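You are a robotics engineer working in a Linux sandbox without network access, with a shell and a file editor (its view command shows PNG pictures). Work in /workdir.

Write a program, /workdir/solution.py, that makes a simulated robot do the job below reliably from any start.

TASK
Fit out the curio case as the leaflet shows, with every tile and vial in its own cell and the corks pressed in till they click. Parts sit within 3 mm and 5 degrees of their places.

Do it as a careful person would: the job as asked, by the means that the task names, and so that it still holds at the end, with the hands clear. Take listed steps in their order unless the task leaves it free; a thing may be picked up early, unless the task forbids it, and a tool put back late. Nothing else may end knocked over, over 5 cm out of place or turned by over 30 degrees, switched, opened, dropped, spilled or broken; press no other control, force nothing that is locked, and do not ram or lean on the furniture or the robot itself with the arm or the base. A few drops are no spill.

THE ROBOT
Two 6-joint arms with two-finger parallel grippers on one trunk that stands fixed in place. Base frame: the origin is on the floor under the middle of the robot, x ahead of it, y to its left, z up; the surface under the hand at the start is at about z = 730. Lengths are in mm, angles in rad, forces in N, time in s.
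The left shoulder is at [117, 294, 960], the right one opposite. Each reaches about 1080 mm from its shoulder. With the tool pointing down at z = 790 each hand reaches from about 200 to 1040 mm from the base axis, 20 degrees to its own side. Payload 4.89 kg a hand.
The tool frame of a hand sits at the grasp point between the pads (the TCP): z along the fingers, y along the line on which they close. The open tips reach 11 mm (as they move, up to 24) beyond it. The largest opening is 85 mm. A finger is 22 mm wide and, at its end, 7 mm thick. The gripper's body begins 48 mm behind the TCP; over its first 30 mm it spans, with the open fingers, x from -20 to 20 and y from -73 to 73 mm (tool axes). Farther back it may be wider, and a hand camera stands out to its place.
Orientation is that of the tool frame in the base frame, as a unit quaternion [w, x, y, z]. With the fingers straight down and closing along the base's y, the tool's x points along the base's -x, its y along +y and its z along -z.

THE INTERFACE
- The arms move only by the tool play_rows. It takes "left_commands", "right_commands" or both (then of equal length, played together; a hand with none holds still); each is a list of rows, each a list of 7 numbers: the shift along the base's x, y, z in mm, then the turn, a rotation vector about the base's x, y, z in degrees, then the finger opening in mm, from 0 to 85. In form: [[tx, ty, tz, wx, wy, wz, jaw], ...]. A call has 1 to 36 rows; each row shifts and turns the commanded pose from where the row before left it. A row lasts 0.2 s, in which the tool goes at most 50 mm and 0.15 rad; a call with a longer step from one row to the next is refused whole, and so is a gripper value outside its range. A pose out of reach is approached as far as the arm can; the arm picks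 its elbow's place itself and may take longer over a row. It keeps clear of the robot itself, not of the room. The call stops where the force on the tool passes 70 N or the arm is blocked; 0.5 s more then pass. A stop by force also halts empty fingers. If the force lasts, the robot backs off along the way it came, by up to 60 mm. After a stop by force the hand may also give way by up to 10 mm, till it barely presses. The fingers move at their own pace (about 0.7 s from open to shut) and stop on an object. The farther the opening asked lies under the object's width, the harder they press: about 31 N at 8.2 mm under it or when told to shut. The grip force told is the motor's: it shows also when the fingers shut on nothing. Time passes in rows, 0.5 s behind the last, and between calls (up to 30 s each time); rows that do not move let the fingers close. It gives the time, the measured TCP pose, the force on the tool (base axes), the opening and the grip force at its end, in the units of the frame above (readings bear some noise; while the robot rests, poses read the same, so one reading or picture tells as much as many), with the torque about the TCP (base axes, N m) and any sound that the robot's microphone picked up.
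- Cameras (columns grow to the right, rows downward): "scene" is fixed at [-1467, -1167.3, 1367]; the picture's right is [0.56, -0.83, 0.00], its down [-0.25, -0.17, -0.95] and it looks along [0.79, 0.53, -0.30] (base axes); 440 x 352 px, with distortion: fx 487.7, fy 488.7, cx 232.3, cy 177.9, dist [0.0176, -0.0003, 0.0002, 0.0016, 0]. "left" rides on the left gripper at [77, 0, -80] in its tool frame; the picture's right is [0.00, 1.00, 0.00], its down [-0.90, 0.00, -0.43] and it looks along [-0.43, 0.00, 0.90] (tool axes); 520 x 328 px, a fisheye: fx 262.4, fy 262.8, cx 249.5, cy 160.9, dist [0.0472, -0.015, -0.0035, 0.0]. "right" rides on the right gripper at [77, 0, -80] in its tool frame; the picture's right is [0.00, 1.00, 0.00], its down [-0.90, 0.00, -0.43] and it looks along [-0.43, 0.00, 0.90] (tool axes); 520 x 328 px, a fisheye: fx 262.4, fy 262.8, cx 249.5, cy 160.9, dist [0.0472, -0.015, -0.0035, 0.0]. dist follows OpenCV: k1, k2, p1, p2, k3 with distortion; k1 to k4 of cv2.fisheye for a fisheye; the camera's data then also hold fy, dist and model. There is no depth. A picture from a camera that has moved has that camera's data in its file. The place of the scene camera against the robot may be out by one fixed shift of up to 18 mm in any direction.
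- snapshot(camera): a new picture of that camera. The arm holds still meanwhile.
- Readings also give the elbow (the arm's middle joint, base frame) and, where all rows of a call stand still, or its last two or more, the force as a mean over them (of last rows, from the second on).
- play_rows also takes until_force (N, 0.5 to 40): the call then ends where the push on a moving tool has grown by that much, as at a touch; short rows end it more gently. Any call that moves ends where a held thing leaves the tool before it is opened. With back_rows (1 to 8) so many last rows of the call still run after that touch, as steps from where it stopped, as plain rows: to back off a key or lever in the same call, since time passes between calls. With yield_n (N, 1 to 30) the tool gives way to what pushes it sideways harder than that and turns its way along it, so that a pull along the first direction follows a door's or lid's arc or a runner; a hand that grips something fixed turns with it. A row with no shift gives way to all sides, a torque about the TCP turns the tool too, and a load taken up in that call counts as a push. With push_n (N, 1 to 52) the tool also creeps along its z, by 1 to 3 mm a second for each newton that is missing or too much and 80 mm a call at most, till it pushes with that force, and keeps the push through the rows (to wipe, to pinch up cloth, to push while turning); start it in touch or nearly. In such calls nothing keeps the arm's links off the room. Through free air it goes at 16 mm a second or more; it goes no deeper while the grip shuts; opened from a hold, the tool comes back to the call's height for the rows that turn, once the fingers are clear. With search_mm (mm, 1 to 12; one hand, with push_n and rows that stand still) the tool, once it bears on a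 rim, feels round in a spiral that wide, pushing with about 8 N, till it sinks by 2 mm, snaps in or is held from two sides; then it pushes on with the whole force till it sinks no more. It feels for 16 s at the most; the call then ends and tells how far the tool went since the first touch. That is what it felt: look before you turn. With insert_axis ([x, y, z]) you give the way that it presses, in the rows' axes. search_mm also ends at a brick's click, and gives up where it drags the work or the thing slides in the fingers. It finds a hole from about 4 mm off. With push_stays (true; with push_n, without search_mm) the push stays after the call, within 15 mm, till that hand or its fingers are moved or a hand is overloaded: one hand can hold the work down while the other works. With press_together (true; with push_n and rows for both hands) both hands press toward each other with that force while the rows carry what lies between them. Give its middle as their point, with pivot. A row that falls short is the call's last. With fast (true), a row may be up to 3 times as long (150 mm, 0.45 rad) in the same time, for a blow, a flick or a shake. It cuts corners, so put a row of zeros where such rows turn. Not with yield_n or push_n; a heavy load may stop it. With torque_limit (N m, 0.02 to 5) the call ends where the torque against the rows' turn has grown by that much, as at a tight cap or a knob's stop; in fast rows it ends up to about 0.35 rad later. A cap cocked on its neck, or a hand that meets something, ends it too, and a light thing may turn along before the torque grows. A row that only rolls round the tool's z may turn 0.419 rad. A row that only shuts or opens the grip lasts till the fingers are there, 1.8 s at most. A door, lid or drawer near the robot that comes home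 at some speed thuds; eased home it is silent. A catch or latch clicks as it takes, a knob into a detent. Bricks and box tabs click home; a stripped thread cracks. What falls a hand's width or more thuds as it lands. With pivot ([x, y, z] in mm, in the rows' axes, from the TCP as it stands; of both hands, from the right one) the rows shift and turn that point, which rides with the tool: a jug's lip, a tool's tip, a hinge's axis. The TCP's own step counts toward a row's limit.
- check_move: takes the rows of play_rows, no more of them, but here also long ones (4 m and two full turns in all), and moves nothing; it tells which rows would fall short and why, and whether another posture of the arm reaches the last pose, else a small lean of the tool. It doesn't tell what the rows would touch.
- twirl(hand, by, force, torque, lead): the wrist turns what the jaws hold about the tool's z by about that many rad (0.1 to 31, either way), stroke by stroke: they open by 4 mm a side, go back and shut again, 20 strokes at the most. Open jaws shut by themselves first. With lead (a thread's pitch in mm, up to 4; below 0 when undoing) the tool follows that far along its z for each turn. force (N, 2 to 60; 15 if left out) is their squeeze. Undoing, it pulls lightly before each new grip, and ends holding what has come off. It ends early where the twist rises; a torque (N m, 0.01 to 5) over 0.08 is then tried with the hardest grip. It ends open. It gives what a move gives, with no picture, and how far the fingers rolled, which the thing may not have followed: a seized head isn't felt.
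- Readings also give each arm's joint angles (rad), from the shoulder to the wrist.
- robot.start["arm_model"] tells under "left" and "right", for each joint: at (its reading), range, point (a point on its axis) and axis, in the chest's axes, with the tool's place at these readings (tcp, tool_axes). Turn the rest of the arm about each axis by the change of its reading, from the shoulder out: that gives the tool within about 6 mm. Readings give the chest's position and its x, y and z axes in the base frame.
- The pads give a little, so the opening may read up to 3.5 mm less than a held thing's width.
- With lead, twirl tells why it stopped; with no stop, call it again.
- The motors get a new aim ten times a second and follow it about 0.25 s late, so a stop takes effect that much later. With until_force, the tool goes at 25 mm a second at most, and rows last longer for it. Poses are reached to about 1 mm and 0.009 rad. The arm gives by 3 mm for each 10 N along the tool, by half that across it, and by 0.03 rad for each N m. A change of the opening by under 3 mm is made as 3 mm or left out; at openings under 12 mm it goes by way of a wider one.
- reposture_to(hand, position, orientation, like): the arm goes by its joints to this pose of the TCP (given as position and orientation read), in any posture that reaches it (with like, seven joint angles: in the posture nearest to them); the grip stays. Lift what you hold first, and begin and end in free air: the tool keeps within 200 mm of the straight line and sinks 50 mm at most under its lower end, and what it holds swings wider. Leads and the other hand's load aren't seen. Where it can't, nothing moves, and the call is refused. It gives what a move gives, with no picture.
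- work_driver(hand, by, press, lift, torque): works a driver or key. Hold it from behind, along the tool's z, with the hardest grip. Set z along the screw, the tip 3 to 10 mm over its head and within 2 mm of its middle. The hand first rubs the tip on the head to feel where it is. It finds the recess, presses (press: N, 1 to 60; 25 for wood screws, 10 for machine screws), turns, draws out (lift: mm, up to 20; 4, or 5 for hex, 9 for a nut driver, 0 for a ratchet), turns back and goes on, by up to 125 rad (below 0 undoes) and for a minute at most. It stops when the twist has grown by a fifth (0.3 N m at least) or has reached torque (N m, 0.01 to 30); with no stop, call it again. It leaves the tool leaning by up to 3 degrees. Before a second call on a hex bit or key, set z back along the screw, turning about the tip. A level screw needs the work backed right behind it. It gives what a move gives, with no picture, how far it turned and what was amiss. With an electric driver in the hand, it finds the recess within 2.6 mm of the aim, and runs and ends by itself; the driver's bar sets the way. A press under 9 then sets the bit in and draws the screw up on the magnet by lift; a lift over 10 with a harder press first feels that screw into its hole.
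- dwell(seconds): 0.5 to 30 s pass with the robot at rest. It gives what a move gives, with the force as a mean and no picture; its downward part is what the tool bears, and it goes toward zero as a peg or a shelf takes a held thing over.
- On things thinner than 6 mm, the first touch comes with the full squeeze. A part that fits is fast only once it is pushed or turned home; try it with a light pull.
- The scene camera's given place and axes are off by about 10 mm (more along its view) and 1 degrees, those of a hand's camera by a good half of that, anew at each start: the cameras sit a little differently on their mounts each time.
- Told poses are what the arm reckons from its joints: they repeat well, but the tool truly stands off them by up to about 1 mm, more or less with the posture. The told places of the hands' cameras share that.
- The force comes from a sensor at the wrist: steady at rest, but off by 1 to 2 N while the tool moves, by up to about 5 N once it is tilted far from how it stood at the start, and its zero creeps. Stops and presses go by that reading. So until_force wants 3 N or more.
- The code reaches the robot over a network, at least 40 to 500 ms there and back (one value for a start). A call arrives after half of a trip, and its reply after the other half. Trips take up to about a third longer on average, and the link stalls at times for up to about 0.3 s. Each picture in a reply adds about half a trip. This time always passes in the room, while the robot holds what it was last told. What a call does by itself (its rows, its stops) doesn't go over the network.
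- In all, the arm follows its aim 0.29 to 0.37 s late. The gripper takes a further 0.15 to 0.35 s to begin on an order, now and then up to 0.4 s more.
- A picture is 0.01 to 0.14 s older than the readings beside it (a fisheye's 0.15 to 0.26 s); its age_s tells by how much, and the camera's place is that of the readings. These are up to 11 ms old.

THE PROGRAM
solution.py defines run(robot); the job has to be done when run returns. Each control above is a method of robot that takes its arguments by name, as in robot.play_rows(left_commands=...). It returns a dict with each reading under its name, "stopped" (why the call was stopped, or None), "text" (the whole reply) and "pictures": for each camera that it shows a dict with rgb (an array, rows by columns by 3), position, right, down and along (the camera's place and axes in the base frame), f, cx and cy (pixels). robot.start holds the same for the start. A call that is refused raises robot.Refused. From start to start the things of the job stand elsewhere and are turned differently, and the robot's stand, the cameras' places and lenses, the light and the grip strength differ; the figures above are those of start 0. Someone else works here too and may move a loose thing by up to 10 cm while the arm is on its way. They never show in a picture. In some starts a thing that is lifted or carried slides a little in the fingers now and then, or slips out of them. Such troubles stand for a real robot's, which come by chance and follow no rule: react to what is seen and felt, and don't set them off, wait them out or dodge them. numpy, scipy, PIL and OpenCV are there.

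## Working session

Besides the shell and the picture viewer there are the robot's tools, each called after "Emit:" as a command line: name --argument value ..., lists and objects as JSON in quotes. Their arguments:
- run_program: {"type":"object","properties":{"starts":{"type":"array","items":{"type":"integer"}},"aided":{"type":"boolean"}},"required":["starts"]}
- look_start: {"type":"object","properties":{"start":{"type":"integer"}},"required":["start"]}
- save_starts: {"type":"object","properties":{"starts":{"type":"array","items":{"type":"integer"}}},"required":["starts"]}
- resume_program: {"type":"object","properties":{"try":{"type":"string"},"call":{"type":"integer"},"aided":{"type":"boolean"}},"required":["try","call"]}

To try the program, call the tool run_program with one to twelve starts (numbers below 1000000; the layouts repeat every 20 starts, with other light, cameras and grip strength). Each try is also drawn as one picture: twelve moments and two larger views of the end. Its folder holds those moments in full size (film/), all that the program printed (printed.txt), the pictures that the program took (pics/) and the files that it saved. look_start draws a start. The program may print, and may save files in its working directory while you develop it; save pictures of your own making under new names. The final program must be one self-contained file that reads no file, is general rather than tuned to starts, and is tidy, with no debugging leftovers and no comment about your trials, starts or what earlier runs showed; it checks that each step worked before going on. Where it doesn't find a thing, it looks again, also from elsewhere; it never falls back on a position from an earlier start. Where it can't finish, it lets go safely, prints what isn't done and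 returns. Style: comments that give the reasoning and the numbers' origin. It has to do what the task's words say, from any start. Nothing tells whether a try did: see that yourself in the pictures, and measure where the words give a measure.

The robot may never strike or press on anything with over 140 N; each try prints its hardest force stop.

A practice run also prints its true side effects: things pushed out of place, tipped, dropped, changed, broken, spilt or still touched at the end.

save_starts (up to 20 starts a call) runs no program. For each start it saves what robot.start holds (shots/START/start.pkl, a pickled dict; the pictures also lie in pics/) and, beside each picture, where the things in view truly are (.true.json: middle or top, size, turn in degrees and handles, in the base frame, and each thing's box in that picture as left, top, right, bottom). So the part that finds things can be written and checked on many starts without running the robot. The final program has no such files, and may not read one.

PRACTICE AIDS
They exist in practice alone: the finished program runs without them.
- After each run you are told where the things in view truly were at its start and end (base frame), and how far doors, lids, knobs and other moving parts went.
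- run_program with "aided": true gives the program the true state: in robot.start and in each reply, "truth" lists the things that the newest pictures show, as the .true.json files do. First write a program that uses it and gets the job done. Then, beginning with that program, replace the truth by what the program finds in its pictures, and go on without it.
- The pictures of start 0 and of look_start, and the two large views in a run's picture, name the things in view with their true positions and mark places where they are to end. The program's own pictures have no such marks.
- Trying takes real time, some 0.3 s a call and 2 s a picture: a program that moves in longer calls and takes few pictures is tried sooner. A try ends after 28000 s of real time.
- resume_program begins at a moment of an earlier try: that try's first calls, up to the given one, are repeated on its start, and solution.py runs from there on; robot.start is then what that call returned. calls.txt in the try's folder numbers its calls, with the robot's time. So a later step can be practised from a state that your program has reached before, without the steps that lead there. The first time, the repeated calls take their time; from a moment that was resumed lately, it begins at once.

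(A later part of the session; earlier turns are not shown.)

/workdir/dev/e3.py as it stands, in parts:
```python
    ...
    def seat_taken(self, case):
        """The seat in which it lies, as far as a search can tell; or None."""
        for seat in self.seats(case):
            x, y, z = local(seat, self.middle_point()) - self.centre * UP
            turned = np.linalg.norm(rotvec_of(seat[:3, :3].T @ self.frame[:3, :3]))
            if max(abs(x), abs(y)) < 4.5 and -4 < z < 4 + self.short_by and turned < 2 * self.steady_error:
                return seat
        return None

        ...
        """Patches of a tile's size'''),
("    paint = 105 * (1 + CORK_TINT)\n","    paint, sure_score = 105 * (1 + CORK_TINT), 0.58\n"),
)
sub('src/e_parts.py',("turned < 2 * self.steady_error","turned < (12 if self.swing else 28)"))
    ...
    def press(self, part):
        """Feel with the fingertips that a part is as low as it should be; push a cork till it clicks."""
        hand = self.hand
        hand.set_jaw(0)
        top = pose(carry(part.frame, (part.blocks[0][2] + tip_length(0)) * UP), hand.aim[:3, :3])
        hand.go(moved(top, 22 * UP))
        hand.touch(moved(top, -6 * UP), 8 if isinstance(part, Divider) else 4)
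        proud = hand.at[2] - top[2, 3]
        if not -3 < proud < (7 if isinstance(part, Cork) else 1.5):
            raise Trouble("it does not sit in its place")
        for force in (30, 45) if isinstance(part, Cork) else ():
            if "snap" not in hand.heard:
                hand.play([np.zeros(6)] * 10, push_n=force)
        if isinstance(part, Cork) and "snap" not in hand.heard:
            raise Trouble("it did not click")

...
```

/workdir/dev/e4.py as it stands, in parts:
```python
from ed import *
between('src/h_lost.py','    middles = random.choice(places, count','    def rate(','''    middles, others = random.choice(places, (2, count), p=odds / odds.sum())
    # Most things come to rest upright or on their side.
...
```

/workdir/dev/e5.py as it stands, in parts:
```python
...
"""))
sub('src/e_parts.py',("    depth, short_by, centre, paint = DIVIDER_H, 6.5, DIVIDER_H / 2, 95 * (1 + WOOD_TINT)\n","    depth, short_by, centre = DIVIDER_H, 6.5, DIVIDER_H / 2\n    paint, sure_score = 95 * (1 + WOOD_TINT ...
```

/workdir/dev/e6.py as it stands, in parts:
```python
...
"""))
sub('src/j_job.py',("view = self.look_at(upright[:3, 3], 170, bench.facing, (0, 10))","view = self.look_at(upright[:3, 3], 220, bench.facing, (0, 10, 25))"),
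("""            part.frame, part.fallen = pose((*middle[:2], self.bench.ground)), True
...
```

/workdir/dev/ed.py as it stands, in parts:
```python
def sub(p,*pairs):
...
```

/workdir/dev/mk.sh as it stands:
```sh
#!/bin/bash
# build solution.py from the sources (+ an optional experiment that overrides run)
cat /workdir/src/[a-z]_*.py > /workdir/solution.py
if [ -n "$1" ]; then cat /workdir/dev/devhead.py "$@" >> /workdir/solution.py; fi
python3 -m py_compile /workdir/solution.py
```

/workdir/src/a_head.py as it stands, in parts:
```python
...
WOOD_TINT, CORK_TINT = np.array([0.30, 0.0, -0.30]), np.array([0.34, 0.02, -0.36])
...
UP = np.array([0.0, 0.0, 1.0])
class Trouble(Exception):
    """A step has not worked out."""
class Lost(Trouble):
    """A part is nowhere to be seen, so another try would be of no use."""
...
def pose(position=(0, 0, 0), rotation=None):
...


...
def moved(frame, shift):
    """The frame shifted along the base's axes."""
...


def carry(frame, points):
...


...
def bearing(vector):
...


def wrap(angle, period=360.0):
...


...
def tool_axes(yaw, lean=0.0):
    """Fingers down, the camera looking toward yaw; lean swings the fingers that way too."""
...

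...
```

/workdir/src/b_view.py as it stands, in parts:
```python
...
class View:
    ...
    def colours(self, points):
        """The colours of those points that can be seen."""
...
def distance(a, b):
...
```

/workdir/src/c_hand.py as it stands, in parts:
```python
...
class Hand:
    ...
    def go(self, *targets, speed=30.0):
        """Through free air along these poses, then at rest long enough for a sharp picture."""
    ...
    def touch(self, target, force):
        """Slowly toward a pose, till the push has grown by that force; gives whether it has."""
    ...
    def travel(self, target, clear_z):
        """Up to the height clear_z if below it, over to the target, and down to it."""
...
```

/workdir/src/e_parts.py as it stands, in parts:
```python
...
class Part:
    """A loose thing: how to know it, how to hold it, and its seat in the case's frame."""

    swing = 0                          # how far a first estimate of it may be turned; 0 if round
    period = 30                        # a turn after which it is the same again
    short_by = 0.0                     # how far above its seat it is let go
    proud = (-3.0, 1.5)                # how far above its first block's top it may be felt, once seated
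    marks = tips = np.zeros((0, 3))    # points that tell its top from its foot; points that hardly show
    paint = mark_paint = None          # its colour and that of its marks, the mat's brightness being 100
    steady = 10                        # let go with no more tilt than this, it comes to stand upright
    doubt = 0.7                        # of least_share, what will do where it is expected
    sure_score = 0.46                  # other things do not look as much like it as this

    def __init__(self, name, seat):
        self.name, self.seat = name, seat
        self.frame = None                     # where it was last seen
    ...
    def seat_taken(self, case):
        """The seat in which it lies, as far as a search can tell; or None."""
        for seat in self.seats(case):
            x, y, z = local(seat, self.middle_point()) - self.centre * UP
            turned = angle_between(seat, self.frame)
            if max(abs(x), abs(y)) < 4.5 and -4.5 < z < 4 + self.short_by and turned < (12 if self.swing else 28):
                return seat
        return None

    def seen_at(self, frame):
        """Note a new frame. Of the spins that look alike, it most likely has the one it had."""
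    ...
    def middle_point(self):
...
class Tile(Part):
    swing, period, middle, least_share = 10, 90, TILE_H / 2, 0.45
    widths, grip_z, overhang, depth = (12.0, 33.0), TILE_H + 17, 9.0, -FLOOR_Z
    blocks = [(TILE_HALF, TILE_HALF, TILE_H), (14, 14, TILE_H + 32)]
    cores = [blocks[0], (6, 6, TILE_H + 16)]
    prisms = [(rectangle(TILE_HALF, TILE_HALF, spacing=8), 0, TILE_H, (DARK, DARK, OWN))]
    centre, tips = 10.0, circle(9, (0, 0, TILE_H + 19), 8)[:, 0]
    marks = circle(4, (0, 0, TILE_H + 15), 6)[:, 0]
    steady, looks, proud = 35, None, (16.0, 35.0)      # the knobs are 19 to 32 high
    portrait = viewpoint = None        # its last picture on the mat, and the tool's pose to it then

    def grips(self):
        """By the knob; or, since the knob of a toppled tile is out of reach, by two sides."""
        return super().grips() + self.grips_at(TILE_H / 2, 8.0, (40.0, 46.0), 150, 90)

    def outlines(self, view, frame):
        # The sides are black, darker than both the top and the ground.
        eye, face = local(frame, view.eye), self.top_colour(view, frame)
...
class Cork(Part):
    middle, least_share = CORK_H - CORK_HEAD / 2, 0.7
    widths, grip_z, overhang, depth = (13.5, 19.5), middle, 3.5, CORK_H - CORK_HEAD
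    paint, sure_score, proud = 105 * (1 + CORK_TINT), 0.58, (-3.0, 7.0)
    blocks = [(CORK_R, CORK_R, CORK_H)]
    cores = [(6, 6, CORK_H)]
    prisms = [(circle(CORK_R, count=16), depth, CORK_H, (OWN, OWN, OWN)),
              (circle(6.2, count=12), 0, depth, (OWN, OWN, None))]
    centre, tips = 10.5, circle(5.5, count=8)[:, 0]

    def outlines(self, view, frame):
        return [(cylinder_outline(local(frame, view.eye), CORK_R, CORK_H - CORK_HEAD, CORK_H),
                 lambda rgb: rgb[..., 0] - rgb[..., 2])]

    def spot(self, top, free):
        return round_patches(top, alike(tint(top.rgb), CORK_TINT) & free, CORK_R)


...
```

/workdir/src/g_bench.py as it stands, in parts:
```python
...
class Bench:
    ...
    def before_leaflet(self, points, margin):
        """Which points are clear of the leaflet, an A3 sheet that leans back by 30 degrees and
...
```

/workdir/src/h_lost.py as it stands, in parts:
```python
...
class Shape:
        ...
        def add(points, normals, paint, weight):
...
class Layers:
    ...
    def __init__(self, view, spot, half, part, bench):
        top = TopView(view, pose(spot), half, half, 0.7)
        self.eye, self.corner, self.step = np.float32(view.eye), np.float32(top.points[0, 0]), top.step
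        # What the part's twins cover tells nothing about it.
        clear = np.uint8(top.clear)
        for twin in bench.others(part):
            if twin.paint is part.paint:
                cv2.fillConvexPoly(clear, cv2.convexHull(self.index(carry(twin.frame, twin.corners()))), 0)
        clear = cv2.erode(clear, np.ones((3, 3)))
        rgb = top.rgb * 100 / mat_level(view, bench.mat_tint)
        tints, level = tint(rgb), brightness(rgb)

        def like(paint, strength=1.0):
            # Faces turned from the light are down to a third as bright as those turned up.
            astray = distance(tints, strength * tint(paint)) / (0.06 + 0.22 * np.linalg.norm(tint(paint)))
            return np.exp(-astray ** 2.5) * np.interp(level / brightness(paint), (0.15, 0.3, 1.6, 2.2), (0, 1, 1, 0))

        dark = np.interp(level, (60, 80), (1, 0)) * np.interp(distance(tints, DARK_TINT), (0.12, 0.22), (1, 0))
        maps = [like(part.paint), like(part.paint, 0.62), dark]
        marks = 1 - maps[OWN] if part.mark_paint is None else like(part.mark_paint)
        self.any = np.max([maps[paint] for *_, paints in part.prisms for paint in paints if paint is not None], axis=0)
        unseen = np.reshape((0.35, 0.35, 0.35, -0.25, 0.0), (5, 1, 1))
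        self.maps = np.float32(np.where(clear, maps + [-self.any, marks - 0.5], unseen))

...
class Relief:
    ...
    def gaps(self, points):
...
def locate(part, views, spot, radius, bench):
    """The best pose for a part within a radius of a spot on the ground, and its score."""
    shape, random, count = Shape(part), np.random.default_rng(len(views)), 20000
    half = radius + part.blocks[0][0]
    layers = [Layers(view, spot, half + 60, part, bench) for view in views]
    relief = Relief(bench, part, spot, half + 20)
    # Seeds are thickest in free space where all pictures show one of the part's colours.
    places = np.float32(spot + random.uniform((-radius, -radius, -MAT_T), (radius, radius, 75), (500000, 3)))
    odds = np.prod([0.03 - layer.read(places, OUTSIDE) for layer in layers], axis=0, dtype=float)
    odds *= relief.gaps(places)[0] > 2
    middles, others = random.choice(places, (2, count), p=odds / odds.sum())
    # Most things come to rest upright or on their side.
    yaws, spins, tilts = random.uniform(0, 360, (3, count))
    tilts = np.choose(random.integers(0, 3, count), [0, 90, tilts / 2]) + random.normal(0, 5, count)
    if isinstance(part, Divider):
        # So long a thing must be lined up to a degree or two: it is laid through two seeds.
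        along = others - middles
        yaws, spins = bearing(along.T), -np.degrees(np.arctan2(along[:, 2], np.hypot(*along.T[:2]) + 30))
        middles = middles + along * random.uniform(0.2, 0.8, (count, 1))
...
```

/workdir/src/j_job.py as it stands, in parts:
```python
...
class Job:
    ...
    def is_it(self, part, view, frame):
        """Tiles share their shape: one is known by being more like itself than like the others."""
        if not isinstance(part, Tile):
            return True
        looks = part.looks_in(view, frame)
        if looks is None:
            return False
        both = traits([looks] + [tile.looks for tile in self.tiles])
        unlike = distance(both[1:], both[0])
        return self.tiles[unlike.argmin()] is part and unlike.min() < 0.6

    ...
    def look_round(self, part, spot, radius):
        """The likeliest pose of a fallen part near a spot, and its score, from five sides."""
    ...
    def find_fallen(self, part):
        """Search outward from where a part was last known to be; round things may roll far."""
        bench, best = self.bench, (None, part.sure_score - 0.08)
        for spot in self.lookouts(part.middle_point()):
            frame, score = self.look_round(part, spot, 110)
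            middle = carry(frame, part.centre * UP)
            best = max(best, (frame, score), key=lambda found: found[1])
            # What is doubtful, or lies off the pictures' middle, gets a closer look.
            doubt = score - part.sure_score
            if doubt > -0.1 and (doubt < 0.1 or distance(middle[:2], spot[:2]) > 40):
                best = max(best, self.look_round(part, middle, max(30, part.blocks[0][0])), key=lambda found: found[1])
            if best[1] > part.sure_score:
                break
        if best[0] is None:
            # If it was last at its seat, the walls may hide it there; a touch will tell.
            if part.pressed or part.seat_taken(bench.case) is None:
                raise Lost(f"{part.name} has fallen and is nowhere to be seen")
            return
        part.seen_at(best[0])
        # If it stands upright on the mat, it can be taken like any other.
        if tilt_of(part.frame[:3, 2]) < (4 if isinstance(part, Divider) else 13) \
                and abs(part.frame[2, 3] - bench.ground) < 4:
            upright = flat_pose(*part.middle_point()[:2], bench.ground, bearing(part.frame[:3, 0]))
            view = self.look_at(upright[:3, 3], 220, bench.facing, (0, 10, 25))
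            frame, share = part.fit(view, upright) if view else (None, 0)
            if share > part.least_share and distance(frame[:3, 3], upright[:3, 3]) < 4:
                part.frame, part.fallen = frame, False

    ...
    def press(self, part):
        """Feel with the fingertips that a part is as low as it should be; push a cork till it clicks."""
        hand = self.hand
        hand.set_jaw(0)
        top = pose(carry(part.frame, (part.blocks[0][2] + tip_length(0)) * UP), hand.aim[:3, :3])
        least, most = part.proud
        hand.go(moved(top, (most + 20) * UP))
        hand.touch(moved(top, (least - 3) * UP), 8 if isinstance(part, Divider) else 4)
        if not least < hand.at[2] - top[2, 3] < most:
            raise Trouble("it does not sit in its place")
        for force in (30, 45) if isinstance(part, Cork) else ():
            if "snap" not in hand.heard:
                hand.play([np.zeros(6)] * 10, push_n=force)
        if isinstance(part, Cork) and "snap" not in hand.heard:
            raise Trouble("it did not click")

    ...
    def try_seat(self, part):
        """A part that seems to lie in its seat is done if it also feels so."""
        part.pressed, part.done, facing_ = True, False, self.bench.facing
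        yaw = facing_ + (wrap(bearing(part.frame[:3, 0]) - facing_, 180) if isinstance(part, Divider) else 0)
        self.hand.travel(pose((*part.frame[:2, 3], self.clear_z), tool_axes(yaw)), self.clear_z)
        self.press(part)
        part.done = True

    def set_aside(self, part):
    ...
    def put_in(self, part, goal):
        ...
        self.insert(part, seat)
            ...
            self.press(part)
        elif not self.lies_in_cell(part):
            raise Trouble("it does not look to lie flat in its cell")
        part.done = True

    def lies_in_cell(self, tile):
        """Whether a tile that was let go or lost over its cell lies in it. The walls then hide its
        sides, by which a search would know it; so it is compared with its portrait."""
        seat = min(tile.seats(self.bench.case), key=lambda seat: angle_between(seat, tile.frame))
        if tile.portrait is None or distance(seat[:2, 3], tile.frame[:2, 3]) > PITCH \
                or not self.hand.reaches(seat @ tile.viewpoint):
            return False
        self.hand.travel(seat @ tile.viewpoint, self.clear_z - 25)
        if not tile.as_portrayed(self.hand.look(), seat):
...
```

```bash
cd /workdir/dev; cat > /tmp/e.py <<'EOF'
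from ed import *
sub('src/e_parts.py',("""    proud = (-3.0, 1.5)                # how far above its first block's top it may be felt, once seated
""",""),("""    steady, looks, proud = 35, None, (16.0, 35.0)      # the knobs are 19 to 32 high
""","""    steady, looks = 35, None
"""),("""    paint, sure_score, proud = 105 * (1 + CORK_TINT), 0.58, (-3.0, 7.0)
""","""    paint, sure_score = 105 * (1 + CORK_TINT), 0.58
"""),("and -4.5 < z < 4 + self.short_by","and -4 < z < 4 + self.short_by"))
sub('src/j_job.py',
("""            # If it was last at its seat, the walls may hide it there; a touch will tell.
            if part.pressed or part.seat_taken(bench.case) is None:
                raise Lost(f"{part.name} has fallen and is nowhere to be seen")
            return
""","""            raise Lost(f"{part.name} has fallen and is nowhere to be seen")
"""),
("""        least, most = part.proud
        hand.go(moved(top, (most + 20) * UP))
        hand.touch(moved(top, (least - 3) * UP), 8 if isinstance(part, Divider) else 4)
        if not least < hand.at[2] - top[2, 3] < most:
""","""        hand.go(moved(top, 22 * UP))
        hand.touch(moved(top, -6 * UP), 8 if isinstance(part, Divider) else 4)
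        proud = hand.at[2] - top[2, 3]
        if not -3 < proud < (7 if isinstance(part, Cork) else 1.5):
"""),
("""        yaw = facing_ + (wrap(bearing(part.frame[:3, 0]) - facing_, 180) if isinstance(part, Divider) else 0)
        self.hand.travel(pose((*part.frame[:2, 3], self.clear_z), tool_axes(yaw)), self.clear_z)
        self.press(part)
        part.done = True
""","""        if not isinstance(part, Tile):
            yaw = facing_ + (wrap(bearing(part.frame[:3, 0]) - facing_, 180) if part.swing else 0)
            self.hand.travel(pose((*part.frame[:2, 3], self.clear_z), tool_axes(yaw)), self.clear_z)
            self.press(part)
        part.done = True
"""),
("""        elif not self.lies_in_cell(part):
            raise Trouble("it does not look to lie flat in its cell")
        part.done = True
""","""        elif not self.lies_in_cell(part):
            self.take_out(part)
            raise Trouble("it did not look to lie flat in its cell")
        part.done = True

    def take_out(self, tile):
        \"\"\"Let go on its cell's floor, a tile can only be there, at worst with an edge on a wall.\"\"\"
        frame, score = self.look_round(tile, tile.frame[:3, 3], 30)
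        if score > tile.sure_score - 0.08 and distance(carry(frame, tile.centre * UP), tile.middle_point()) < 20:
            tile.seen_at(frame)
        self.set_aside(tile)
"""))
sub('src/h_lost.py',("""        # What the part's twins cover tells nothing about it.
        clear = np.uint8(top.clear)
""","""        # What the part's twins cover tells nothing about it, nor does the leaflet, printed in its colours.
        clear = np.uint8(top.clear & bench.before_leaflet(top.points, 10))
"""),("""    odds *= relief.gaps(places)[0] > 2
""","""    odds *= (relief.gaps(places)[0] > 2) * (1e-9 + bench.before_leaflet(places, 10))
"""))
EOF
PYTHONPATH=. python3 /tmp/e.py; cat t12.py | head -40
```

```text
from fl import *
import itertools
def rebuild(e):
    d,p=e['d'],e['p']; b=d['bench']; bench=Bench(b['case'],b['facing']); bench.fixtures=b['fixtures']; bench.leaflet=b['leaflet']; bench.mat_tint=b['mat_tint']
    for (k,a),F in zip(b['parts'],p['frames']):
        q={'Divider':lambda:Divider('',None,a['half']),'Tile':lambda:Tile('',None),'Vial':lambda:Vial('',None,a['colour']),'Cork':lambda:Cork('',None)}[k]()
        q.seat,q.home,q.frame=a['seat'],a['home'],F
        if k=='Tile': q.paint,q.mark_paint=a['looks']
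        q.done=F is not None and distance(F[:3,3],(b['case']@q.seat)[:3,3])<5
        bench.parts.append(q)
    old=[f for f in bench.fixtures if f[1:]==(7.0,8.0,9.0)]
    bench.fixtures=[f for f in bench.fixtures if f[1:]!=(7.0,8.0,9.0)]+[(f[0]@pose((0,s*5.25,0)),*CHOCK) for f in old for s in (1,-1)]
    return bench,bench.parts[p['idx']]
def wire(part,F):
    o=[]
    for ring,lo,hi,_ in part.prisms:
        if isinstance(part,(Tile,Divider)): ring=rectangle(*part.blocks[0][:2],spacing=3,corner=0)
        o+=[carry(F,ring[:,0]+z*UP) for z in (lo,hi)]
    return np.vstack(o),carry(F,np.vstack([part.marks,[[0,0,part.blocks[-1][2]]]]))
def pic(v,part,F,size=190):
    c=carry(F,part.centre*UP); r=max(part.blocks[0][0]*1.25,part.blocks[-1][2]*.95)
    im=np.ascontiguousarray(np.clip(crop(v,c,r,size),0,255).astype(np.uint8))
    for pts,col,rad in zip(wire(part,F),((0,255,255),(255,0,255)),(0,2)):
        q=v.eye+(pts-v.eye)*((c[2]-v.eye[2])/(pts[:,2]-v.eye[2]))[:,None]; q=local(flat_pose(*c,-135),q)
        for x,y,_ in q: cv2.circle(im,(int((x+r)/(2*r)*size),int((r-y)/(2*r)*size)),max(rad,1) if rad else 1,col,-1)
    return im
def spot_of(e,bench):
    if e['p']['tag']!='look_round': return np.r_[e['p']['frame'][:2,3],bench.ground]
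    v=e['views'][0]; a=v.told[:3,2]; h=-v.tool[:3,0]*(1,1,0)
    return v.told[:3,3]+210*a-10*UP-15*h/np.linalg.norm(h)
def one(a):
    run,i=a; e=[e for e in drops(run) if e['i']==i][0]; bench,part=rebuild(e); t=time.time()
    F,sc=locate(part,e['views'],spot_of(e,bench),110,bench); t=time.time()-t
    tr=[x for x in (e['p']['truth'] or []) if type(part).__name__.lower() in x['name']]
    h=lambda x:x['size'][2]/2
    x=min(tr,key=lambda x:distance(np.array(x['centre']),carry(F,h(x)*UP)),default=None)
    s=f"{run[-1]}:{i} {type(part).__name__[0]} sc {sc:.2f} z {F[2,3]-bench.ground:.0f} tilt {tilt_of(F[:3,2]):.0f}"
    if x and distance(np.array(x['centre']),carry(F,h(x)*UP))<40: s+=f" true {x.get('tilt',0)} err {(carry(F,h(x)*UP)-x['centre']).round(0)}"
    return s+f' {t:.1f}s',np.hstack([pic(v,part,F) for v in e['views'][:2]]),f'{run[-1]}:{i} {sc:.2f}'
ALL={'D':'1:24 1:31 1:38 6:20 x7:21','T':'2:38 2:45 2:52 2:59 2:66 2:73 6:110 6:117 6:124 6:131 6:138 6:145 7:61 7:68 7:75 7:82 7:89',
```

```bash
cd /workdir/dev; cat > x7.py <<'EOF'
_ap=Tile.as_portrayed; ONCE=set()
def ap(self,view,frame):
    if self.name[-15:] in ('row 2, column 2','row 2, column 1','row 3, column 2') and self.name not in ONCE: ONCE.add(self.name); return False
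    return _ap(self,view,frame)
Tile.as_portrayed=ap
EOF
./mk.sh x7.py
```

```text
(no output)
```

Emit:
run_program --starts '[35,33]'

```text
start 35: the program ran to its end; ended at 1954 s after 819 calls; force stops 0; side effects: none; picture: runs/034_start35/film.png
truly, at the start (base frame, mm): short divider middle [554.0, -521.0, 751.0], turned -135.0 degrees; short divider middle [580.0, -547.0, 751.0], turned -135.0 degrees; short divider middle [606.0, -573.0, 751.0], turned -135.0 degrees; long divider middle [632.0, -599.0, 751.0], turned -135.0 degrees; long divider middle [659.0, -626.0, 751.0], turned -135.0 degrees; cream reel tile middle [940.0, -56.0, 762.0], turned -128.0 degrees; red die tile middle [948.0, -290.0, 758.0], turned -133.0 degrees; black cog tile middle [884.0, -113.0, 758.0], turned -138.0 degrees; blue knob tile middle [1001.0, -116.0, 762.0], turned -130.0 degrees; yellow marble tile middle [827.0, -169.0, 762.0], turned -135.0 degrees; purple thimble tile middle [944.0, -173.0, 760.0], turned -140.0 degrees; green acorn tile middle [1061.0, -176.0, 764.0], turned -132.0 degrees; orange compass tile middle [888.0, -229.0, 757.0], turned -137.0 degrees; teal bead tile middle [1004.0, -233.0, 761.0], turned -129.0 degrees; red pigment vial middle [523.0, -452.0, 767.0], turned -135.0 degrees; blue pigment vial middle [481.0, -495.0, 767.0], turned -135.0 degrees
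truly, at the end (base frame, mm): short divider middle [736.0, -403.0, 755.0], turned 135.0 degrees; short divider middle [771.0, -368.0, 755.0], turned 135.0 degrees; short divider middle [806.0, -332.0, 755.0], turned 135.0 degrees; long divider middle [789.0, -386.0, 755.0], turned -135.0 degrees; long divider middle [753.0, -350.0, 755.0], turned -135.0 degrees; cream reel tile middle [788.0, -420.0, 766.0], turned -135.0 degrees; red die tile middle [754.0, -456.0, 762.0], turned -135.0 degrees; black cog tile middle [823.0, -315.0, 762.0], turned -135.0 degrees; blue knob tile middle [788.0, -350.0, 766.0], turned -135.0 degrees; yellow marble tile middle [753.0, -386.0, 766.0], turned -134.0 degrees; purple thimble tile middle [789.0, -279.0, 764.0], turned -135.0 degrees; green acorn tile middle [753.0, -315.0, 768.0], turned -135.0 degrees; orange compass tile middle [718.0, -350.0, 761.0], turned -133.0 degrees; teal bead tile middle [683.0, -386.0, 765.0], turned -135.0 degrees; red pigment vial middle [859.0, -350.0, 771.0], turned -135.0 degrees; blue pigment vial middle [824.0, -385.0, 771.0], turned -135.0 degrees
a long divider: it slipped out of the fingers
the tile for row 1, column 4: it did not look to be where it had been seen
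the tile for row 2, column 2: it did not look to lie flat in its cell
the tile for row 2, column 1: it did not look to lie flat in its cell
the tile for row 3, column 2: it did not look to lie flat in its cell
The case is fitted out.

start 33: the program ran to its end; ended at 2209 s after 961 calls; force stops 0; side effects: none; picture: runs/034_start33/film.png
truly, at the start (base frame, mm): short divider middle [554.0, -521.0, 751.0], turned -135.0 degrees; short divider middle [580.0, -547.0, 751.0], turned -135.0 degrees; short divider middle [606.0, -573.0, 751.0], turned -135.0 degrees; long divider middle [632.0, -599.0, 751.0], turned -135.0 degrees; long divider middle [659.0, -626.0, 751.0], turned -135.0 degrees; cream reel tile middle [940.0, -56.0, 762.0], turned -128.0 degrees; red die tile middle [948.0, -290.0, 758.0], turned -133.0 degrees; black cog tile middle [884.0, -113.0, 758.0], turned -138.0 degrees; blue knob tile middle [1001.0, -116.0, 762.0], turned -130.0 degrees; yellow marble tile middle [827.0, -169.0, 762.0], turned -135.0 degrees; purple thimble tile middle [944.0, -173.0, 760.0], turned -140.0 degrees; green acorn tile middle [1061.0, -176.0, 764.0], turned -132.0 degrees; orange compass tile middle [888.0, -229.0, 757.0], turned -137.0 degrees; teal bead tile middle [1004.0, -233.0, 761.0], turned -129.0 degrees; red pigment vial middle [523.0, -452.0, 767.0], turned -135.0 degrees; blue pigment vial middle [481.0, -495.0, 767.0], turned -135.0 degrees
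truly, at the end (base frame, mm): short divider middle [736.0, -403.0, 755.0], turned 135.0 degrees; short divider middle [771.0, -367.0, 755.0], turned 135.0 degrees; short divider middle [807.0, -332.0, 755.0], turned 135.0 degrees; long divider middle [789.0, -385.0, 755.0], turned -135.0 degrees; long divider middle [754.0, -350.0, 755.0], turned -135.0 degrees; cream reel tile middle [788.0, -421.0, 766.0], turned -135.0 degrees; red die tile middle [754.0, -456.0, 762.0], turned -135.0 degrees; black cog tile middle [824.0, -314.0, 762.0], turned -134.0 degrees; blue knob tile middle [789.0, -350.0, 766.0], turned -135.0 degrees; yellow marble tile middle [754.0, -385.0, 766.0], turned -135.0 degrees; purple thimble tile middle [790.0, -279.0, 764.0], turned -135.0 degrees; green acorn tile middle [755.0, -314.0, 768.0], turned -135.0 degrees; orange compass tile middle [719.0, -351.0, 761.0], turned -135.0 degrees; teal bead tile middle [685.0, -385.0, 765.0], turned -135.0 degrees; red pigment vial middle [860.0, -349.0, 771.0], turned -134.0 degrees; blue pigment vial middle [825.0, -385.0, 771.0], turned -135.0 degrees
a long divider: it slipped out of the fingers
a short divider: it slipped out of the fingers
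the tile for row 2, column 2: it did not look to lie flat in its cell
the tile for row 2, column 1: it did not look to be where it had been seen
the tile for row 2, column 1: it did not look to lie flat in its cell
the tile for row 3, column 2: it did not look to lie flat in its cell
The case is fitted out.
```

```bash
cd /workdir/dev; ./mk.sh x0.py; df -h /workdir | tail -1
```

```text
/dev/vda        252G  8.3G   73G  11% /
```

Emit:
run_program --starts '[36,37,38,39,40,41,42,43,44,45]'

```text
start 36: the program ran to its end; ended at 1845 s after 712 calls; force stops 0; side effects: none; picture: runs/035_start36/film.png
truly, at the start (base frame, mm): short divider middle [554.0, -521.0, 751.0], turned -135.0 degrees; short divider middle [580.0, -547.0, 751.0], turned -135.0 degrees; short divider middle [606.0, -573.0, 751.0], turned -135.0 degrees; long divider middle [632.0, -599.0, 751.0], turned -135.0 degrees; long divider middle [659.0, -626.0, 751.0], turned -135.0 degrees; cream reel tile middle [940.0, -56.0, 762.0], turned -128.0 degrees; red die tile middle [948.0, -290.0, 758.0], turned -133.0 degrees; black cog tile middle [884.0, -113.0, 758.0], turned -138.0 degrees; blue knob tile middle [1001.0, -116.0, 762.0], turned -130.0 degrees; yellow marble tile middle [827.0, -169.0, 762.0], turned -135.0 degrees; purple thimble tile middle [944.0, -173.0, 760.0], turned -140.0 degrees; green acorn tile middle [1061.0, -176.0, 764.0], turned -132.0 degrees; orange compass tile middle [888.0, -229.0, 757.0], turned -137.0 degrees; teal bead tile middle [1004.0, -233.0, 761.0], turned -129.0 degrees; red pigment vial middle [523.0, -452.0, 767.0], turned -135.0 degrees; blue pigment vial middle [481.0, -495.0, 767.0], turned -135.0 degrees
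truly, at the end (base frame, mm): short divider middle [735.0, -403.0, 755.0], turned 135.0 degrees; short divider middle [806.0, -332.0, 755.0], turned 135.0 degrees; short divider middle [771.0, -367.0, 755.0], turned 135.0 degrees; long divider middle [789.0, -385.0, 755.0], turned -135.0 degrees; long divider middle [753.0, -349.0, 755.0], turned -135.0 degrees; cream reel tile middle [790.0, -419.0, 766.0], turned -135.0 degrees; red die tile middle [753.0, -455.0, 762.0], turned -135.0 degrees; black cog tile middle [824.0, -313.0, 762.0], turned -134.0 degrees; blue knob tile middle [789.0, -349.0, 766.0], turned -135.0 degrees; yellow marble tile middle [753.0, -385.0, 766.0], turned -132.0 degrees; purple thimble tile middle [789.0, -279.0, 764.0], turned -135.0 degrees; green acorn tile middle [754.0, -315.0, 768.0], turned -135.0 degrees; orange compass tile middle [718.0, -349.0, 761.0], turned -135.0 degrees; teal bead tile middle [683.0, -385.0, 765.0], turned -135.0 degrees; red pigment vial middle [860.0, -349.0, 771.0], turned -132.0 degrees; blue pigment vial middle [825.0, -384.0, 771.0], turned -138.0 degrees
the vial for row 1, column 2: it slipped out of the fingers
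The case is fitted out.

start 37: the program ran to its end; ended at 1560 s after 587 calls; force stops 0; side effects: none; picture: runs/035_start37/film.png
truly, at the start (base frame, mm): short divider middle [554.0, -521.0, 751.0], turned -135.0 degrees; short divider middle [580.0, -547.0, 751.0], turned -135.0 degrees; short divider middle [606.0, -573.0, 751.0], turned -135.0 degrees; long divider middle [632.0, -599.0, 751.0], turned -135.0 degrees; long divider middle [659.0, -626.0, 751.0], turned -135.0 degrees; cream reel tile middle [940.0, -56.0, 762.0], turned -128.0 degrees; red die tile middle [948.0, -290.0, 758.0], turned -133.0 degrees; black cog tile middle [884.0, -113.0, 758.0], turned -138.0 degrees; blue knob tile middle [1001.0, -116.0, 762.0], turned -130.0 degrees; yellow marble tile middle [827.0, -169.0, 762.0], turned -135.0 degrees; purple thimble tile middle [944.0, -173.0, 760.0], turned -140.0 degrees; green acorn tile middle [1061.0, -176.0, 764.0], turned -132.0 degrees; orange compass tile middle [888.0, -229.0, 757.0], turned -137.0 degrees; teal bead tile middle [1004.0, -233.0, 761.0], turned -129.0 degrees; red pigment vial middle [523.0, -452.0, 767.0], turned -135.0 degrees; blue pigment vial middle [481.0, -495.0, 767.0], turned -135.0 degrees
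truly, at the end (base frame, mm): short divider middle [771.0, -367.0, 755.0], turned 135.0 degrees; short divider middle [736.0, -402.0, 755.0], turned 135.0 degrees; short divider middle [806.0, -332.0, 755.0], turned 135.0 degrees; long divider middle [789.0, -385.0, 755.0], turned -135.0 degrees; long divider middle [754.0, -350.0, 755.0], turned -135.0 degrees; cream reel tile middle [789.0, -420.0, 766.0], turned -135.0 degrees; red die tile middle [754.0, -456.0, 762.0], turned -134.0 degrees; black cog tile middle [825.0, -314.0, 762.0], turned -136.0 degrees; blue knob tile middle [789.0, -350.0, 766.0], turned -136.0 degrees; yellow marble tile middle [754.0, -385.0, 766.0], turned -135.0 degrees; purple thimble tile middle [789.0, -280.0, 764.0], turned -135.0 degrees; green acorn tile middle [753.0, -316.0, 768.0], turned -135.0 degrees; orange compass tile middle [718.0, -350.0, 761.0], turned -135.0 degrees; teal bead tile middle [683.0, -385.0, 765.0], turned -135.0 degrees; red pigment vial middle [860.0, -350.0, 771.0], turned -135.0 degrees; blue pigment vial middle [825.0, -385.0, 771.0], turned -135.0 degrees
the cork for row 2, column 4: the fingers did not shut on it
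The case is fitted out.

start 38: the program ran to its end; ended at 1492 s after 644 calls; force stops 0; side effects: none; picture: runs/035_start38/film.png
truly, at the start (base frame, mm): short divider middle [554.0, -521.0, 751.0], turned -135.0 degrees; short divider middle [580.0, -547.0, 751.0], turned -135.0 degrees; short divider middle [606.0, -573.0, 751.0], turned -135.0 degrees; long divider middle [632.0, -599.0, 751.0], turned -135.0 degrees; long divider middle [659.0, -626.0, 751.0], turned -135.0 degrees; cream reel tile middle [940.0, -56.0, 762.0], turned -128.0 degrees; red die tile middle [948.0, -290.0, 758.0], turned -133.0 degrees; black cog tile middle [884.0, -113.0, 758.0], turned -138.0 degrees; blue knob tile middle [1001.0, -116.0, 762.0], turned -130.0 degrees; yellow marble tile middle [827.0, -169.0, 762.0], turned -135.0 degrees; purple thimble tile middle [944.0, -173.0, 760.0], turned -140.0 degrees; green acorn tile middle [1061.0, -176.0, 764.0], turned -132.0 degrees; orange compass tile middle [888.0, -229.0, 757.0], turned -137.0 degrees; teal bead tile middle [1004.0, -233.0, 761.0], turned -129.0 degrees; red pigment vial middle [523.0, -452.0, 767.0], turned -135.0 degrees; blue pigment vial middle [481.0, -495.0, 767.0], turned -135.0 degrees
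truly, at the end (base frame, mm): short divider middle [736.0, -402.0, 755.0], turned 135.0 degrees; short divider middle [771.0, -367.0, 755.0], turned 135.0 degrees; short divider middle [806.0, -331.0, 755.0], turned 135.0 degrees; long divider middle [753.0, -349.0, 755.0], turned -135.0 degrees; long divider middle [789.0, -385.0, 755.0], turned -135.0 degrees; cream reel tile middle [789.0, -421.0, 766.0], turned -135.0 degrees; red die tile middle [753.0, -456.0, 762.0], turned -135.0 degrees; black cog tile middle [824.0, -313.0, 762.0], turned -134.0 degrees; blue knob tile middle [789.0, -350.0, 766.0], turned -135.0 degrees; yellow marble tile middle [753.0, -384.0, 766.0], turned -134.0 degrees; purple thimble tile middle [789.0, -279.0, 764.0], turned -135.0 degrees; green acorn tile middle [753.0, -314.0, 768.0], turned -135.0 degrees; orange compass tile middle [718.0, -350.0, 761.0], turned -136.0 degrees; teal bead tile middle [684.0, -385.0, 765.0], turned -135.0 degrees; red pigment vial middle [859.0, -349.0, 771.0], turned -135.0 degrees; blue pigment vial middle [825.0, -385.0, 771.0], turned -129.0 degrees
the tile for row 1, column 4: it slipped out of the fingers
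the tile for row 2, column 2: it slipped out of the fingers
the cork for row 1, column 2: it did not go into its hole
The case is fitted out.

start 39: the program ran to its end; ended at 1284 s after 528 calls; force stops 0; side effects: none; picture: runs/035_start39/film.png
truly, at the start (base frame, mm): short divider middle [554.0, -521.0, 751.0], turned -135.0 degrees; short divider middle [580.0, -547.0, 751.0], turned -135.0 degrees; short divider middle [606.0, -573.0, 751.0], turned -135.0 degrees; long divider middle [632.0, -599.0, 751.0], turned -135.0 degrees; long divider middle [659.0, -626.0, 751.0], turned -135.0 degrees; cream reel tile middle [940.0, -56.0, 762.0], turned -128.0 degrees; red die tile middle [948.0, -290.0, 758.0], turned -133.0 degrees; black cog tile middle [884.0, -113.0, 758.0], turned -138.0 degrees; blue knob tile middle [1001.0, -116.0, 762.0], turned -130.0 degrees; yellow marble tile middle [827.0, -169.0, 762.0], turned -135.0 degrees; purple thimble tile middle [944.0, -173.0, 760.0], turned -140.0 degrees; green acorn tile middle [1061.0, -176.0, 764.0], turned -132.0 degrees; orange compass tile middle [888.0, -229.0, 757.0], turned -137.0 degrees; teal bead tile middle [1004.0, -233.0, 761.0], turned -129.0 degrees; red pigment vial middle [523.0, -452.0, 767.0], turned -135.0 degrees; blue pigment vial middle [481.0, -495.0, 767.0], turned -135.0 degrees
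truly, at the end (base frame, mm): short divider middle [735.0, -402.0, 755.0], turned 135.0 degrees; short divider middle [806.0, -332.0, 755.0], turned 135.0 degrees; short divider middle [770.0, -367.0, 755.0], turned 135.0 degrees; long divider middle [788.0, -385.0, 755.0], turned -135.0 degrees; long divider middle [753.0, -350.0, 755.0], turned -135.0 degrees; cream reel tile middle [788.0, -421.0, 766.0], turned -135.0 degrees; red die tile middle [753.0, -455.0, 762.0], turned -135.0 degrees; black cog tile middle [823.0, -314.0, 762.0], turned -135.0 degrees; blue knob tile middle [788.0, -349.0, 766.0], turned -134.0 degrees; yellow marble tile middle [753.0, -386.0, 766.0], turned -135.0 degrees; purple thimble tile middle [788.0, -278.0, 764.0], turned -135.0 degrees; green acorn tile middle [752.0, -315.0, 768.0], turned -135.0 degrees; orange compass tile middle [718.0, -350.0, 761.0], turned -135.0 degrees; teal bead tile middle [682.0, -385.0, 765.0], turned -135.0 degrees; red pigment vial middle [860.0, -350.0, 771.0], turned -135.0 degrees; blue pigment vial middle [824.0, -385.0, 771.0], turned -134.0 degrees
The case is fitted out.

start 40: the program ran to its end; ended at 1261 s after 537 calls; force stops 0; side effects: none; picture: runs/035_start40/film.png
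truly, at the start (base frame, mm): short divider middle [554.0, -521.0, 751.0], turned -135.0 degrees; short divider middle [580.0, -547.0, 751.0], turned -135.0 degrees; short divider middle [606.0, -573.0, 751.0], turned -135.0 degrees; long divider middle [632.0, -599.0, 751.0], turned -135.0 degrees; long divider middle [659.0, -626.0, 751.0], turned -135.0 degrees; cream reel tile middle [940.0, -56.0, 762.0], turned -128.0 degrees; red die tile middle [948.0, -290.0, 758.0], turned -133.0 degrees; black cog tile middle [884.0, -113.0, 758.0], turned -138.0 degrees; blue knob tile middle [1001.0, -116.0, 762.0], turned -130.0 degrees; yellow marble tile middle [827.0, -169.0, 762.0], turned -135.0 degrees; purple thimble tile middle [944.0, -173.0, 760.0], turned -140.0 degrees; green acorn tile middle [1061.0, -176.0, 764.0], turned -132.0 degrees; orange compass tile middle [888.0, -229.0, 757.0], turned -137.0 degrees; teal bead tile middle [1004.0, -233.0, 761.0], turned -129.0 degrees; red pigment vial middle [523.0, -452.0, 767.0], turned -135.0 degrees; blue pigment vial middle [481.0, -495.0, 767.0], turned -135.0 degrees
truly, at the end (base frame, mm): short divider middle [736.0, -403.0, 755.0], turned 135.0 degrees; short divider middle [806.0, -332.0, 755.0], turned 135.0 degrees; short divider middle [771.0, -368.0, 755.0], turned 135.0 degrees; long divider middle [789.0, -385.0, 755.0], turned -135.0 degrees; long divider middle [754.0, -350.0, 755.0], turned -135.0 degrees; cream reel tile middle [790.0, -421.0, 766.0], turned -135.0 degrees; red die tile middle [753.0, -456.0, 762.0], turned -135.0 degrees; black cog tile middle [824.0, -314.0, 762.0], turned -135.0 degrees; blue knob tile middle [789.0, -350.0, 766.0], turned -135.0 degrees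; yellow marble tile middle [754.0, -385.0, 766.0], turned -135.0 degrees; purple thimble tile middle [789.0, -279.0, 764.0], turned -135.0 degrees; green acorn tile middle [754.0, -315.0, 768.0], turned -134.0 degrees; orange compass tile middle [718.0, -350.0, 761.0], turned -135.0 degrees; teal bead tile middle [684.0, -386.0, 765.0], turned -135.0 degrees; red pigment vial middle [860.0, -349.0, 771.0], turned -135.0 degrees; blue pigment vial middle [825.0, -385.0, 771.0], turned -135.0 degrees
the tile for row 1, column 4: it did not look to be where it had been seen
The case is fitted out.

start 41: the program ran to its end; ended at 1179 s after 529 calls; force stops 0; side effects: none; picture: runs/035_start41/film.png
truly, at the start (base frame, mm): short divider middle [554.0, -521.0, 751.0], turned -135.0 degrees; short divider middle [580.0, -547.0, 751.0], turned -135.0 degrees; short divider middle [606.0, -573.0, 751.0], turned -135.0 degrees; long divider middle [632.0, -599.0, 751.0], turned -135.0 degrees; long divider middle [659.0, -626.0, 751.0], turned -135.0 degrees; cream reel tile middle [940.0, -56.0, 762.0], turned -128.0 degrees; red die tile middle [948.0, -290.0, 758.0], turned -133.0 degrees; black cog tile middle [884.0, -113.0, 758.0], turned -138.0 degrees; blue knob tile middle [1001.0, -116.0, 762.0], turned -130.0 degrees; yellow marble tile middle [827.0, -169.0, 762.0], turned -135.0 degrees; purple thimble tile middle [944.0, -173.0, 760.0], turned -140.0 degrees; green acorn tile middle [1061.0, -176.0, 764.0], turned -132.0 degrees; orange compass tile middle [888.0, -229.0, 757.0], turned -137.0 degrees; teal bead tile middle [1004.0, -233.0, 761.0], turned -129.0 degrees; red pigment vial middle [523.0, -452.0, 767.0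], turned -135.0 degrees; blue pigment vial middle [481.0, -495.0, 767.0], turned -135.0 degrees
truly, at the end (base frame, mm): short divider middle [806.0, -332.0, 755.0], turned 135.0 degrees; short divider middle [736.0, -403.0, 755.0], turned 135.0 degrees; short divider middle [771.0, -367.0, 755.0], turned 135.0 degrees; long divider middle [753.0, -350.0, 755.0], turned -135.0 degrees; long divider middle [789.0, -385.0, 755.0], turned -135.0 degrees; cream reel tile middle [789.0, -421.0, 766.0], turned -135.0 degrees; red die tile middle [753.0, -455.0, 762.0], turned -135.0 degrees; black cog tile middle [824.0, -314.0, 762.0], turned -134.0 degrees; blue knob tile middle [789.0, -350.0, 766.0], turned -135.0 degrees; yellow marble tile middle [753.0, -385.0, 766.0], turned -135.0 degrees; purple thimble tile middle [789.0, -279.0, 764.0], turned -134.0 degrees; green acorn tile middle [753.0, -314.0, 768.0], turned -135.0 degrees; orange compass tile middle [718.0, -349.0, 761.0], turned -134.0 degrees; teal bead tile middle [681.0, -385.0, 765.0], turned -135.0 degrees; red pigment vial middle [860.0, -350.0, 771.0], turned -135.0 degrees; blue pigment vial middle [825.0, -385.0, 771.0], turned -130.0 degrees
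The case is fitted out.

start 42: the program ran to its end; ended at 1205 s after 528 calls; force stops 0; side effects: none; picture: runs/035_start42/film.png
truly, at the start (base frame, mm): short divider middle [554.0, -521.0, 751.0], turned -135.0 degrees; short divider middle [580.0, -547.0, 751.0], turned -135.0 degrees; short divider middle [606.0, -573.0, 751.0], turned -135.0 degrees; long divider middle [632.0, -599.0, 751.0], turned -135.0 degrees; long divider middle [659.0, -626.0, 751.0], turned -135.0 degrees; cream reel tile middle [940.0, -56.0, 762.0], turned -128.0 degrees; red die tile middle [948.0, -290.0, 758.0], turned -133.0 degrees; black cog tile middle [884.0, -113.0, 758.0], turned -138.0 degrees; blue knob tile middle [1001.0, -116.0, 762.0], turned -130.0 degrees; yellow marble tile middle [827.0, -169.0, 762.0], turned -135.0 degrees; purple thimble tile middle [944.0, -173.0, 760.0], turned -140.0 degrees; green acorn tile middle [1061.0, -176.0, 764.0], turned -132.0 degrees; orange compass tile middle [888.0, -229.0, 757.0], turned -137.0 degrees; teal bead tile middle [1004.0, -233.0, 761.0], turned -129.0 degrees; red pigment vial middle [523.0, -452.0, 767.0], turned -135.0 degrees; blue pigment vial middle [481.0, -495.0, 767.0], turned -135.0 degrees
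truly, at the end (base frame, mm): short divider middle [806.0, -332.0, 755.0], turned 135.0 degrees; short divider middle [736.0, -402.0, 755.0], turned 135.0 degrees; short divider middle [771.0, -367.0, 755.0], turned 135.0 degrees; long divider middle [789.0, -385.0, 755.0], turned -135.0 degrees; long divider middle [754.0, -349.0, 755.0], turned -135.0 degrees; cream reel tile middle [789.0, -421.0, 766.0], turned -135.0 degrees; red die tile middle [754.0, -455.0, 762.0], turned -135.0 degrees; black cog tile middle [824.0, -314.0, 762.0], turned -134.0 degrees; blue knob tile middle [789.0, -349.0, 766.0], turned -136.0 degrees; yellow marble tile middle [753.0, -385.0, 766.0], turned -134.0 degrees; purple thimble tile middle [789.0, -279.0, 764.0], turned -135.0 degrees; green acorn tile middle [754.0, -314.0, 768.0], turned -135.0 degrees; orange compass tile middle [719.0, -349.0, 761.0], turned -135.0 degrees; teal bead tile middle [684.0, -384.0, 765.0], turned -135.0 degrees; red pigment vial middle [860.0, -349.0, 771.0], turned -135.0 degrees; blue pigment vial middle [824.0, -385.0, 771.0], turned -135.0 degrees
The case is fitted out.

start 43: the program ran to its end; ended at 1376 s after 568 calls; force stops 0; side effects: none; picture: runs/035_start43/film.png
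truly, at the start (base frame, mm): short divider middle [554.0, -521.0, 751.0], turned -135.0 degrees; short divider middle [580.0, -547.0, 751.0], turned -135.0 degrees; short divider middle [606.0, -573.0, 751.0], turned -135.0 degrees; long divider middle [632.0, -599.0, 751.0], turned -135.0 degrees; long divider middle [659.0, -626.0, 751.0], turned -135.0 degrees; cream reel tile middle [940.0, -56.0, 762.0], turned -128.0 degrees; red die tile middle [948.0, -290.0, 758.0], turned -133.0 degrees; black cog tile middle [884.0, -113.0, 758.0], turned -138.0 degrees; blue knob tile middle [1001.0, -116.0, 762.0], turned -130.0 degrees; yellow marble tile middle [827.0, -169.0, 762.0], turned -135.0 degrees; purple thimble tile middle [944.0, -173.0, 760.0], turned -140.0 degrees; green acorn tile middle [1061.0, -176.0, 764.0], turned -132.0 degrees; orange compass tile middle [888.0, -229.0, 757.0], turned -137.0 degrees; teal bead tile middle [1004.0, -233.0, 761.0], turned -129.0 degrees; red pigment vial middle [523.0, -452.0, 767.0], turned -135.0 degrees; blue pigment vial middle [481.0, -495.0, 767.0], turned -135.0 degrees
truly, at the end (base frame, mm): short divider middle [736.0, -402.0, 755.0], turned 135.0 degrees; short divider middle [806.0, -331.0, 755.0], turned 135.0 degrees; short divider middle [771.0, -367.0, 755.0], turned 135.0 degrees; long divider middle [753.0, -349.0, 755.0], turned -135.0 degrees; long divider middle [789.0, -384.0, 755.0], turned -135.0 degrees; cream reel tile middle [788.0, -421.0, 766.0], turned -135.0 degrees; red die tile middle [753.0, -456.0, 762.0], turned -134.0 degrees; black cog tile middle [824.0, -313.0, 762.0], turned -136.0 degrees; blue knob tile middle [789.0, -349.0, 766.0], turned -135.0 degrees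; yellow marble tile middle [754.0, -385.0, 766.0], turned -135.0 degrees; purple thimble tile middle [789.0, -279.0, 764.0], turned -135.0 degrees; green acorn tile middle [754.0, -314.0, 768.0], turned -135.0 degrees; orange compass tile middle [718.0, -350.0, 761.0], turned -135.0 degrees; teal bead tile middle [684.0, -384.0, 765.0], turned -135.0 degrees; red pigment vial middle [860.0, -349.0, 771.0], turned -134.0 degrees; blue pigment vial middle [824.0, -384.0, 771.0], turned -137.0 degrees
the vial for row 1, column 2: it slipped out of the fingers
The case is fitted out.

start 44: the program ran to its end; ended at 1507 s after 637 calls; force stops 0; side effects: none; picture: runs/035_start44/film.png
truly, at the start (base frame, mm): short divider middle [554.0, -521.0, 751.0], turned -135.0 degrees; short divider middle [580.0, -547.0, 751.0], turned -135.0 degrees; short divider middle [606.0, -573.0, 751.0], turned -135.0 degrees; long divider middle [632.0, -599.0, 751.0], turned -135.0 degrees; long divider middle [659.0, -626.0, 751.0], turned -135.0 degrees; cream reel tile middle [940.0, -56.0, 762.0], turned -128.0 degrees; red die tile middle [948.0, -290.0, 758.0], turned -133.0 degrees; black cog tile middle [884.0, -113.0, 758.0], turned -138.0 degrees; blue knob tile middle [1001.0, -116.0, 762.0], turned -130.0 degrees; yellow marble tile middle [827.0, -169.0, 762.0], turned -135.0 degrees; purple thimble tile middle [944.0, -173.0, 760.0], turned -140.0 degrees; green acorn tile middle [1061.0, -176.0, 764.0], turned -132.0 degrees; orange compass tile middle [888.0, -229.0, 757.0], turned -137.0 degrees; teal bead tile middle [1004.0, -233.0, 761.0], turned -129.0 degrees; red pigment vial middle [523.0, -452.0, 767.0], turned -135.0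 degrees; blue pigment vial middle [481.0, -495.0, 767.0], turned -135.0 degrees
truly, at the end (base frame, mm): short divider middle [771.0, -368.0, 755.0], turned 135.0 degrees; short divider middle [806.0, -332.0, 755.0], turned 135.0 degrees; short divider middle [736.0, -403.0, 755.0], turned 135.0 degrees; long divider middle [789.0, -385.0, 755.0], turned -135.0 degrees; long divider middle [753.0, -350.0, 755.0], turned -135.0 degrees; cream reel tile middle [789.0, -420.0, 766.0], turned -135.0 degrees; red die tile middle [754.0, -455.0, 762.0], turned -135.0 degrees; black cog tile middle [824.0, -314.0, 762.0], turned -134.0 degrees; blue knob tile middle [789.0, -349.0, 766.0], turned -135.0 degrees; yellow marble tile middle [754.0, -384.0, 766.0], turned -134.0 degrees; purple thimble tile middle [788.0, -279.0, 764.0], turned -135.0 degrees; green acorn tile middle [754.0, -314.0, 768.0], turned -135.0 degrees; orange compass tile middle [718.0, -350.0, 761.0], turned -135.0 degrees; teal bead tile middle [682.0, -385.0, 765.0], turned -135.0 degrees; red pigment vial middle [860.0, -349.0, 771.0], turned -135.0 degrees; blue pigment vial middle [825.0, -385.0, 771.0], turned -135.0 degrees
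a short divider: it slipped out of the fingers
the tile for row 3, column 3: it did not go into its cell
The case is fitted out.

start 45: the program ran to its end; ended at 1371 s after 537 calls; force stops 0; side effects: none; picture: runs/035_start45/film.png
truly, at the start (base frame, mm): short divider middle [554.0, -521.0, 751.0], turned -135.0 degrees; short divider middle [580.0, -547.0, 751.0], turned -135.0 degrees; short divider middle [606.0, -573.0, 751.0], turned -135.0 degrees; long divider middle [632.0, -599.0, 751.0], turned -135.0 degrees; long divider middle [659.0, -626.0, 751.0], turned -135.0 degrees; cream reel tile middle [940.0, -56.0, 762.0], turned -128.0 degrees; red die tile middle [948.0, -290.0, 758.0], turned -133.0 degrees; black cog tile middle [884.0, -113.0, 758.0], turned -138.0 degrees; blue knob tile middle [1001.0, -116.0, 762.0], turned -130.0 degrees; yellow marble tile middle [827.0, -169.0, 762.0], turned -135.0 degrees; purple thimble tile middle [944.0, -173.0, 760.0], turned -140.0 degrees; green acorn tile middle [1061.0, -176.0, 764.0], turned -132.0 degrees; orange compass tile middle [888.0, -229.0, 757.0], turned -137.0 degrees; teal bead tile middle [1004.0, -233.0, 761.0], turned -129.0 degrees; red pigment vial middle [523.0, -452.0, 767.0], turned -135.0 degrees; blue pigment vial middle [481.0, -495.0, 767.0], turned -135.0 degrees
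truly, at the end (base frame, mm): short divider middle [736.0, -403.0, 755.0], turned 135.0 degrees; short divider middle [771.0, -367.0, 755.0], turned 136.0 degrees; short divider middle [806.0, -331.0, 755.0], turned 135.0 degrees; long divider middle [753.0, -350.0, 755.0], turned -135.0 degrees; long divider middle [789.0, -385.0, 755.0], turned -135.0 degrees; cream reel tile middle [789.0, -420.0, 766.0], turned -134.0 degrees; red die tile middle [754.0, -456.0, 762.0], turned -135.0 degrees; black cog tile middle [824.0, -314.0, 762.0], turned -134.0 degrees; blue knob tile middle [788.0, -350.0, 766.0], turned -135.0 degrees; yellow marble tile middle [754.0, -386.0, 766.0], turned -134.0 degrees; purple thimble tile middle [788.0, -279.0, 764.0], turned -135.0 degrees; green acorn tile middle [753.0, -315.0, 768.0], turned -135.0 degrees; orange compass tile middle [718.0, -350.0, 761.0], turned -135.0 degrees; teal bead tile middle [684.0, -385.0, 765.0], turned -135.0 degrees; red pigment vial middle [860.0, -349.0, 771.0], turned -135.0 degrees; blue pigment vial middle [824.0, -385.0, 771.0], turned -136.0 degrees
the tile for row 2, column 1: it did not look to be where it had been seen
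The case is fitted out.
```

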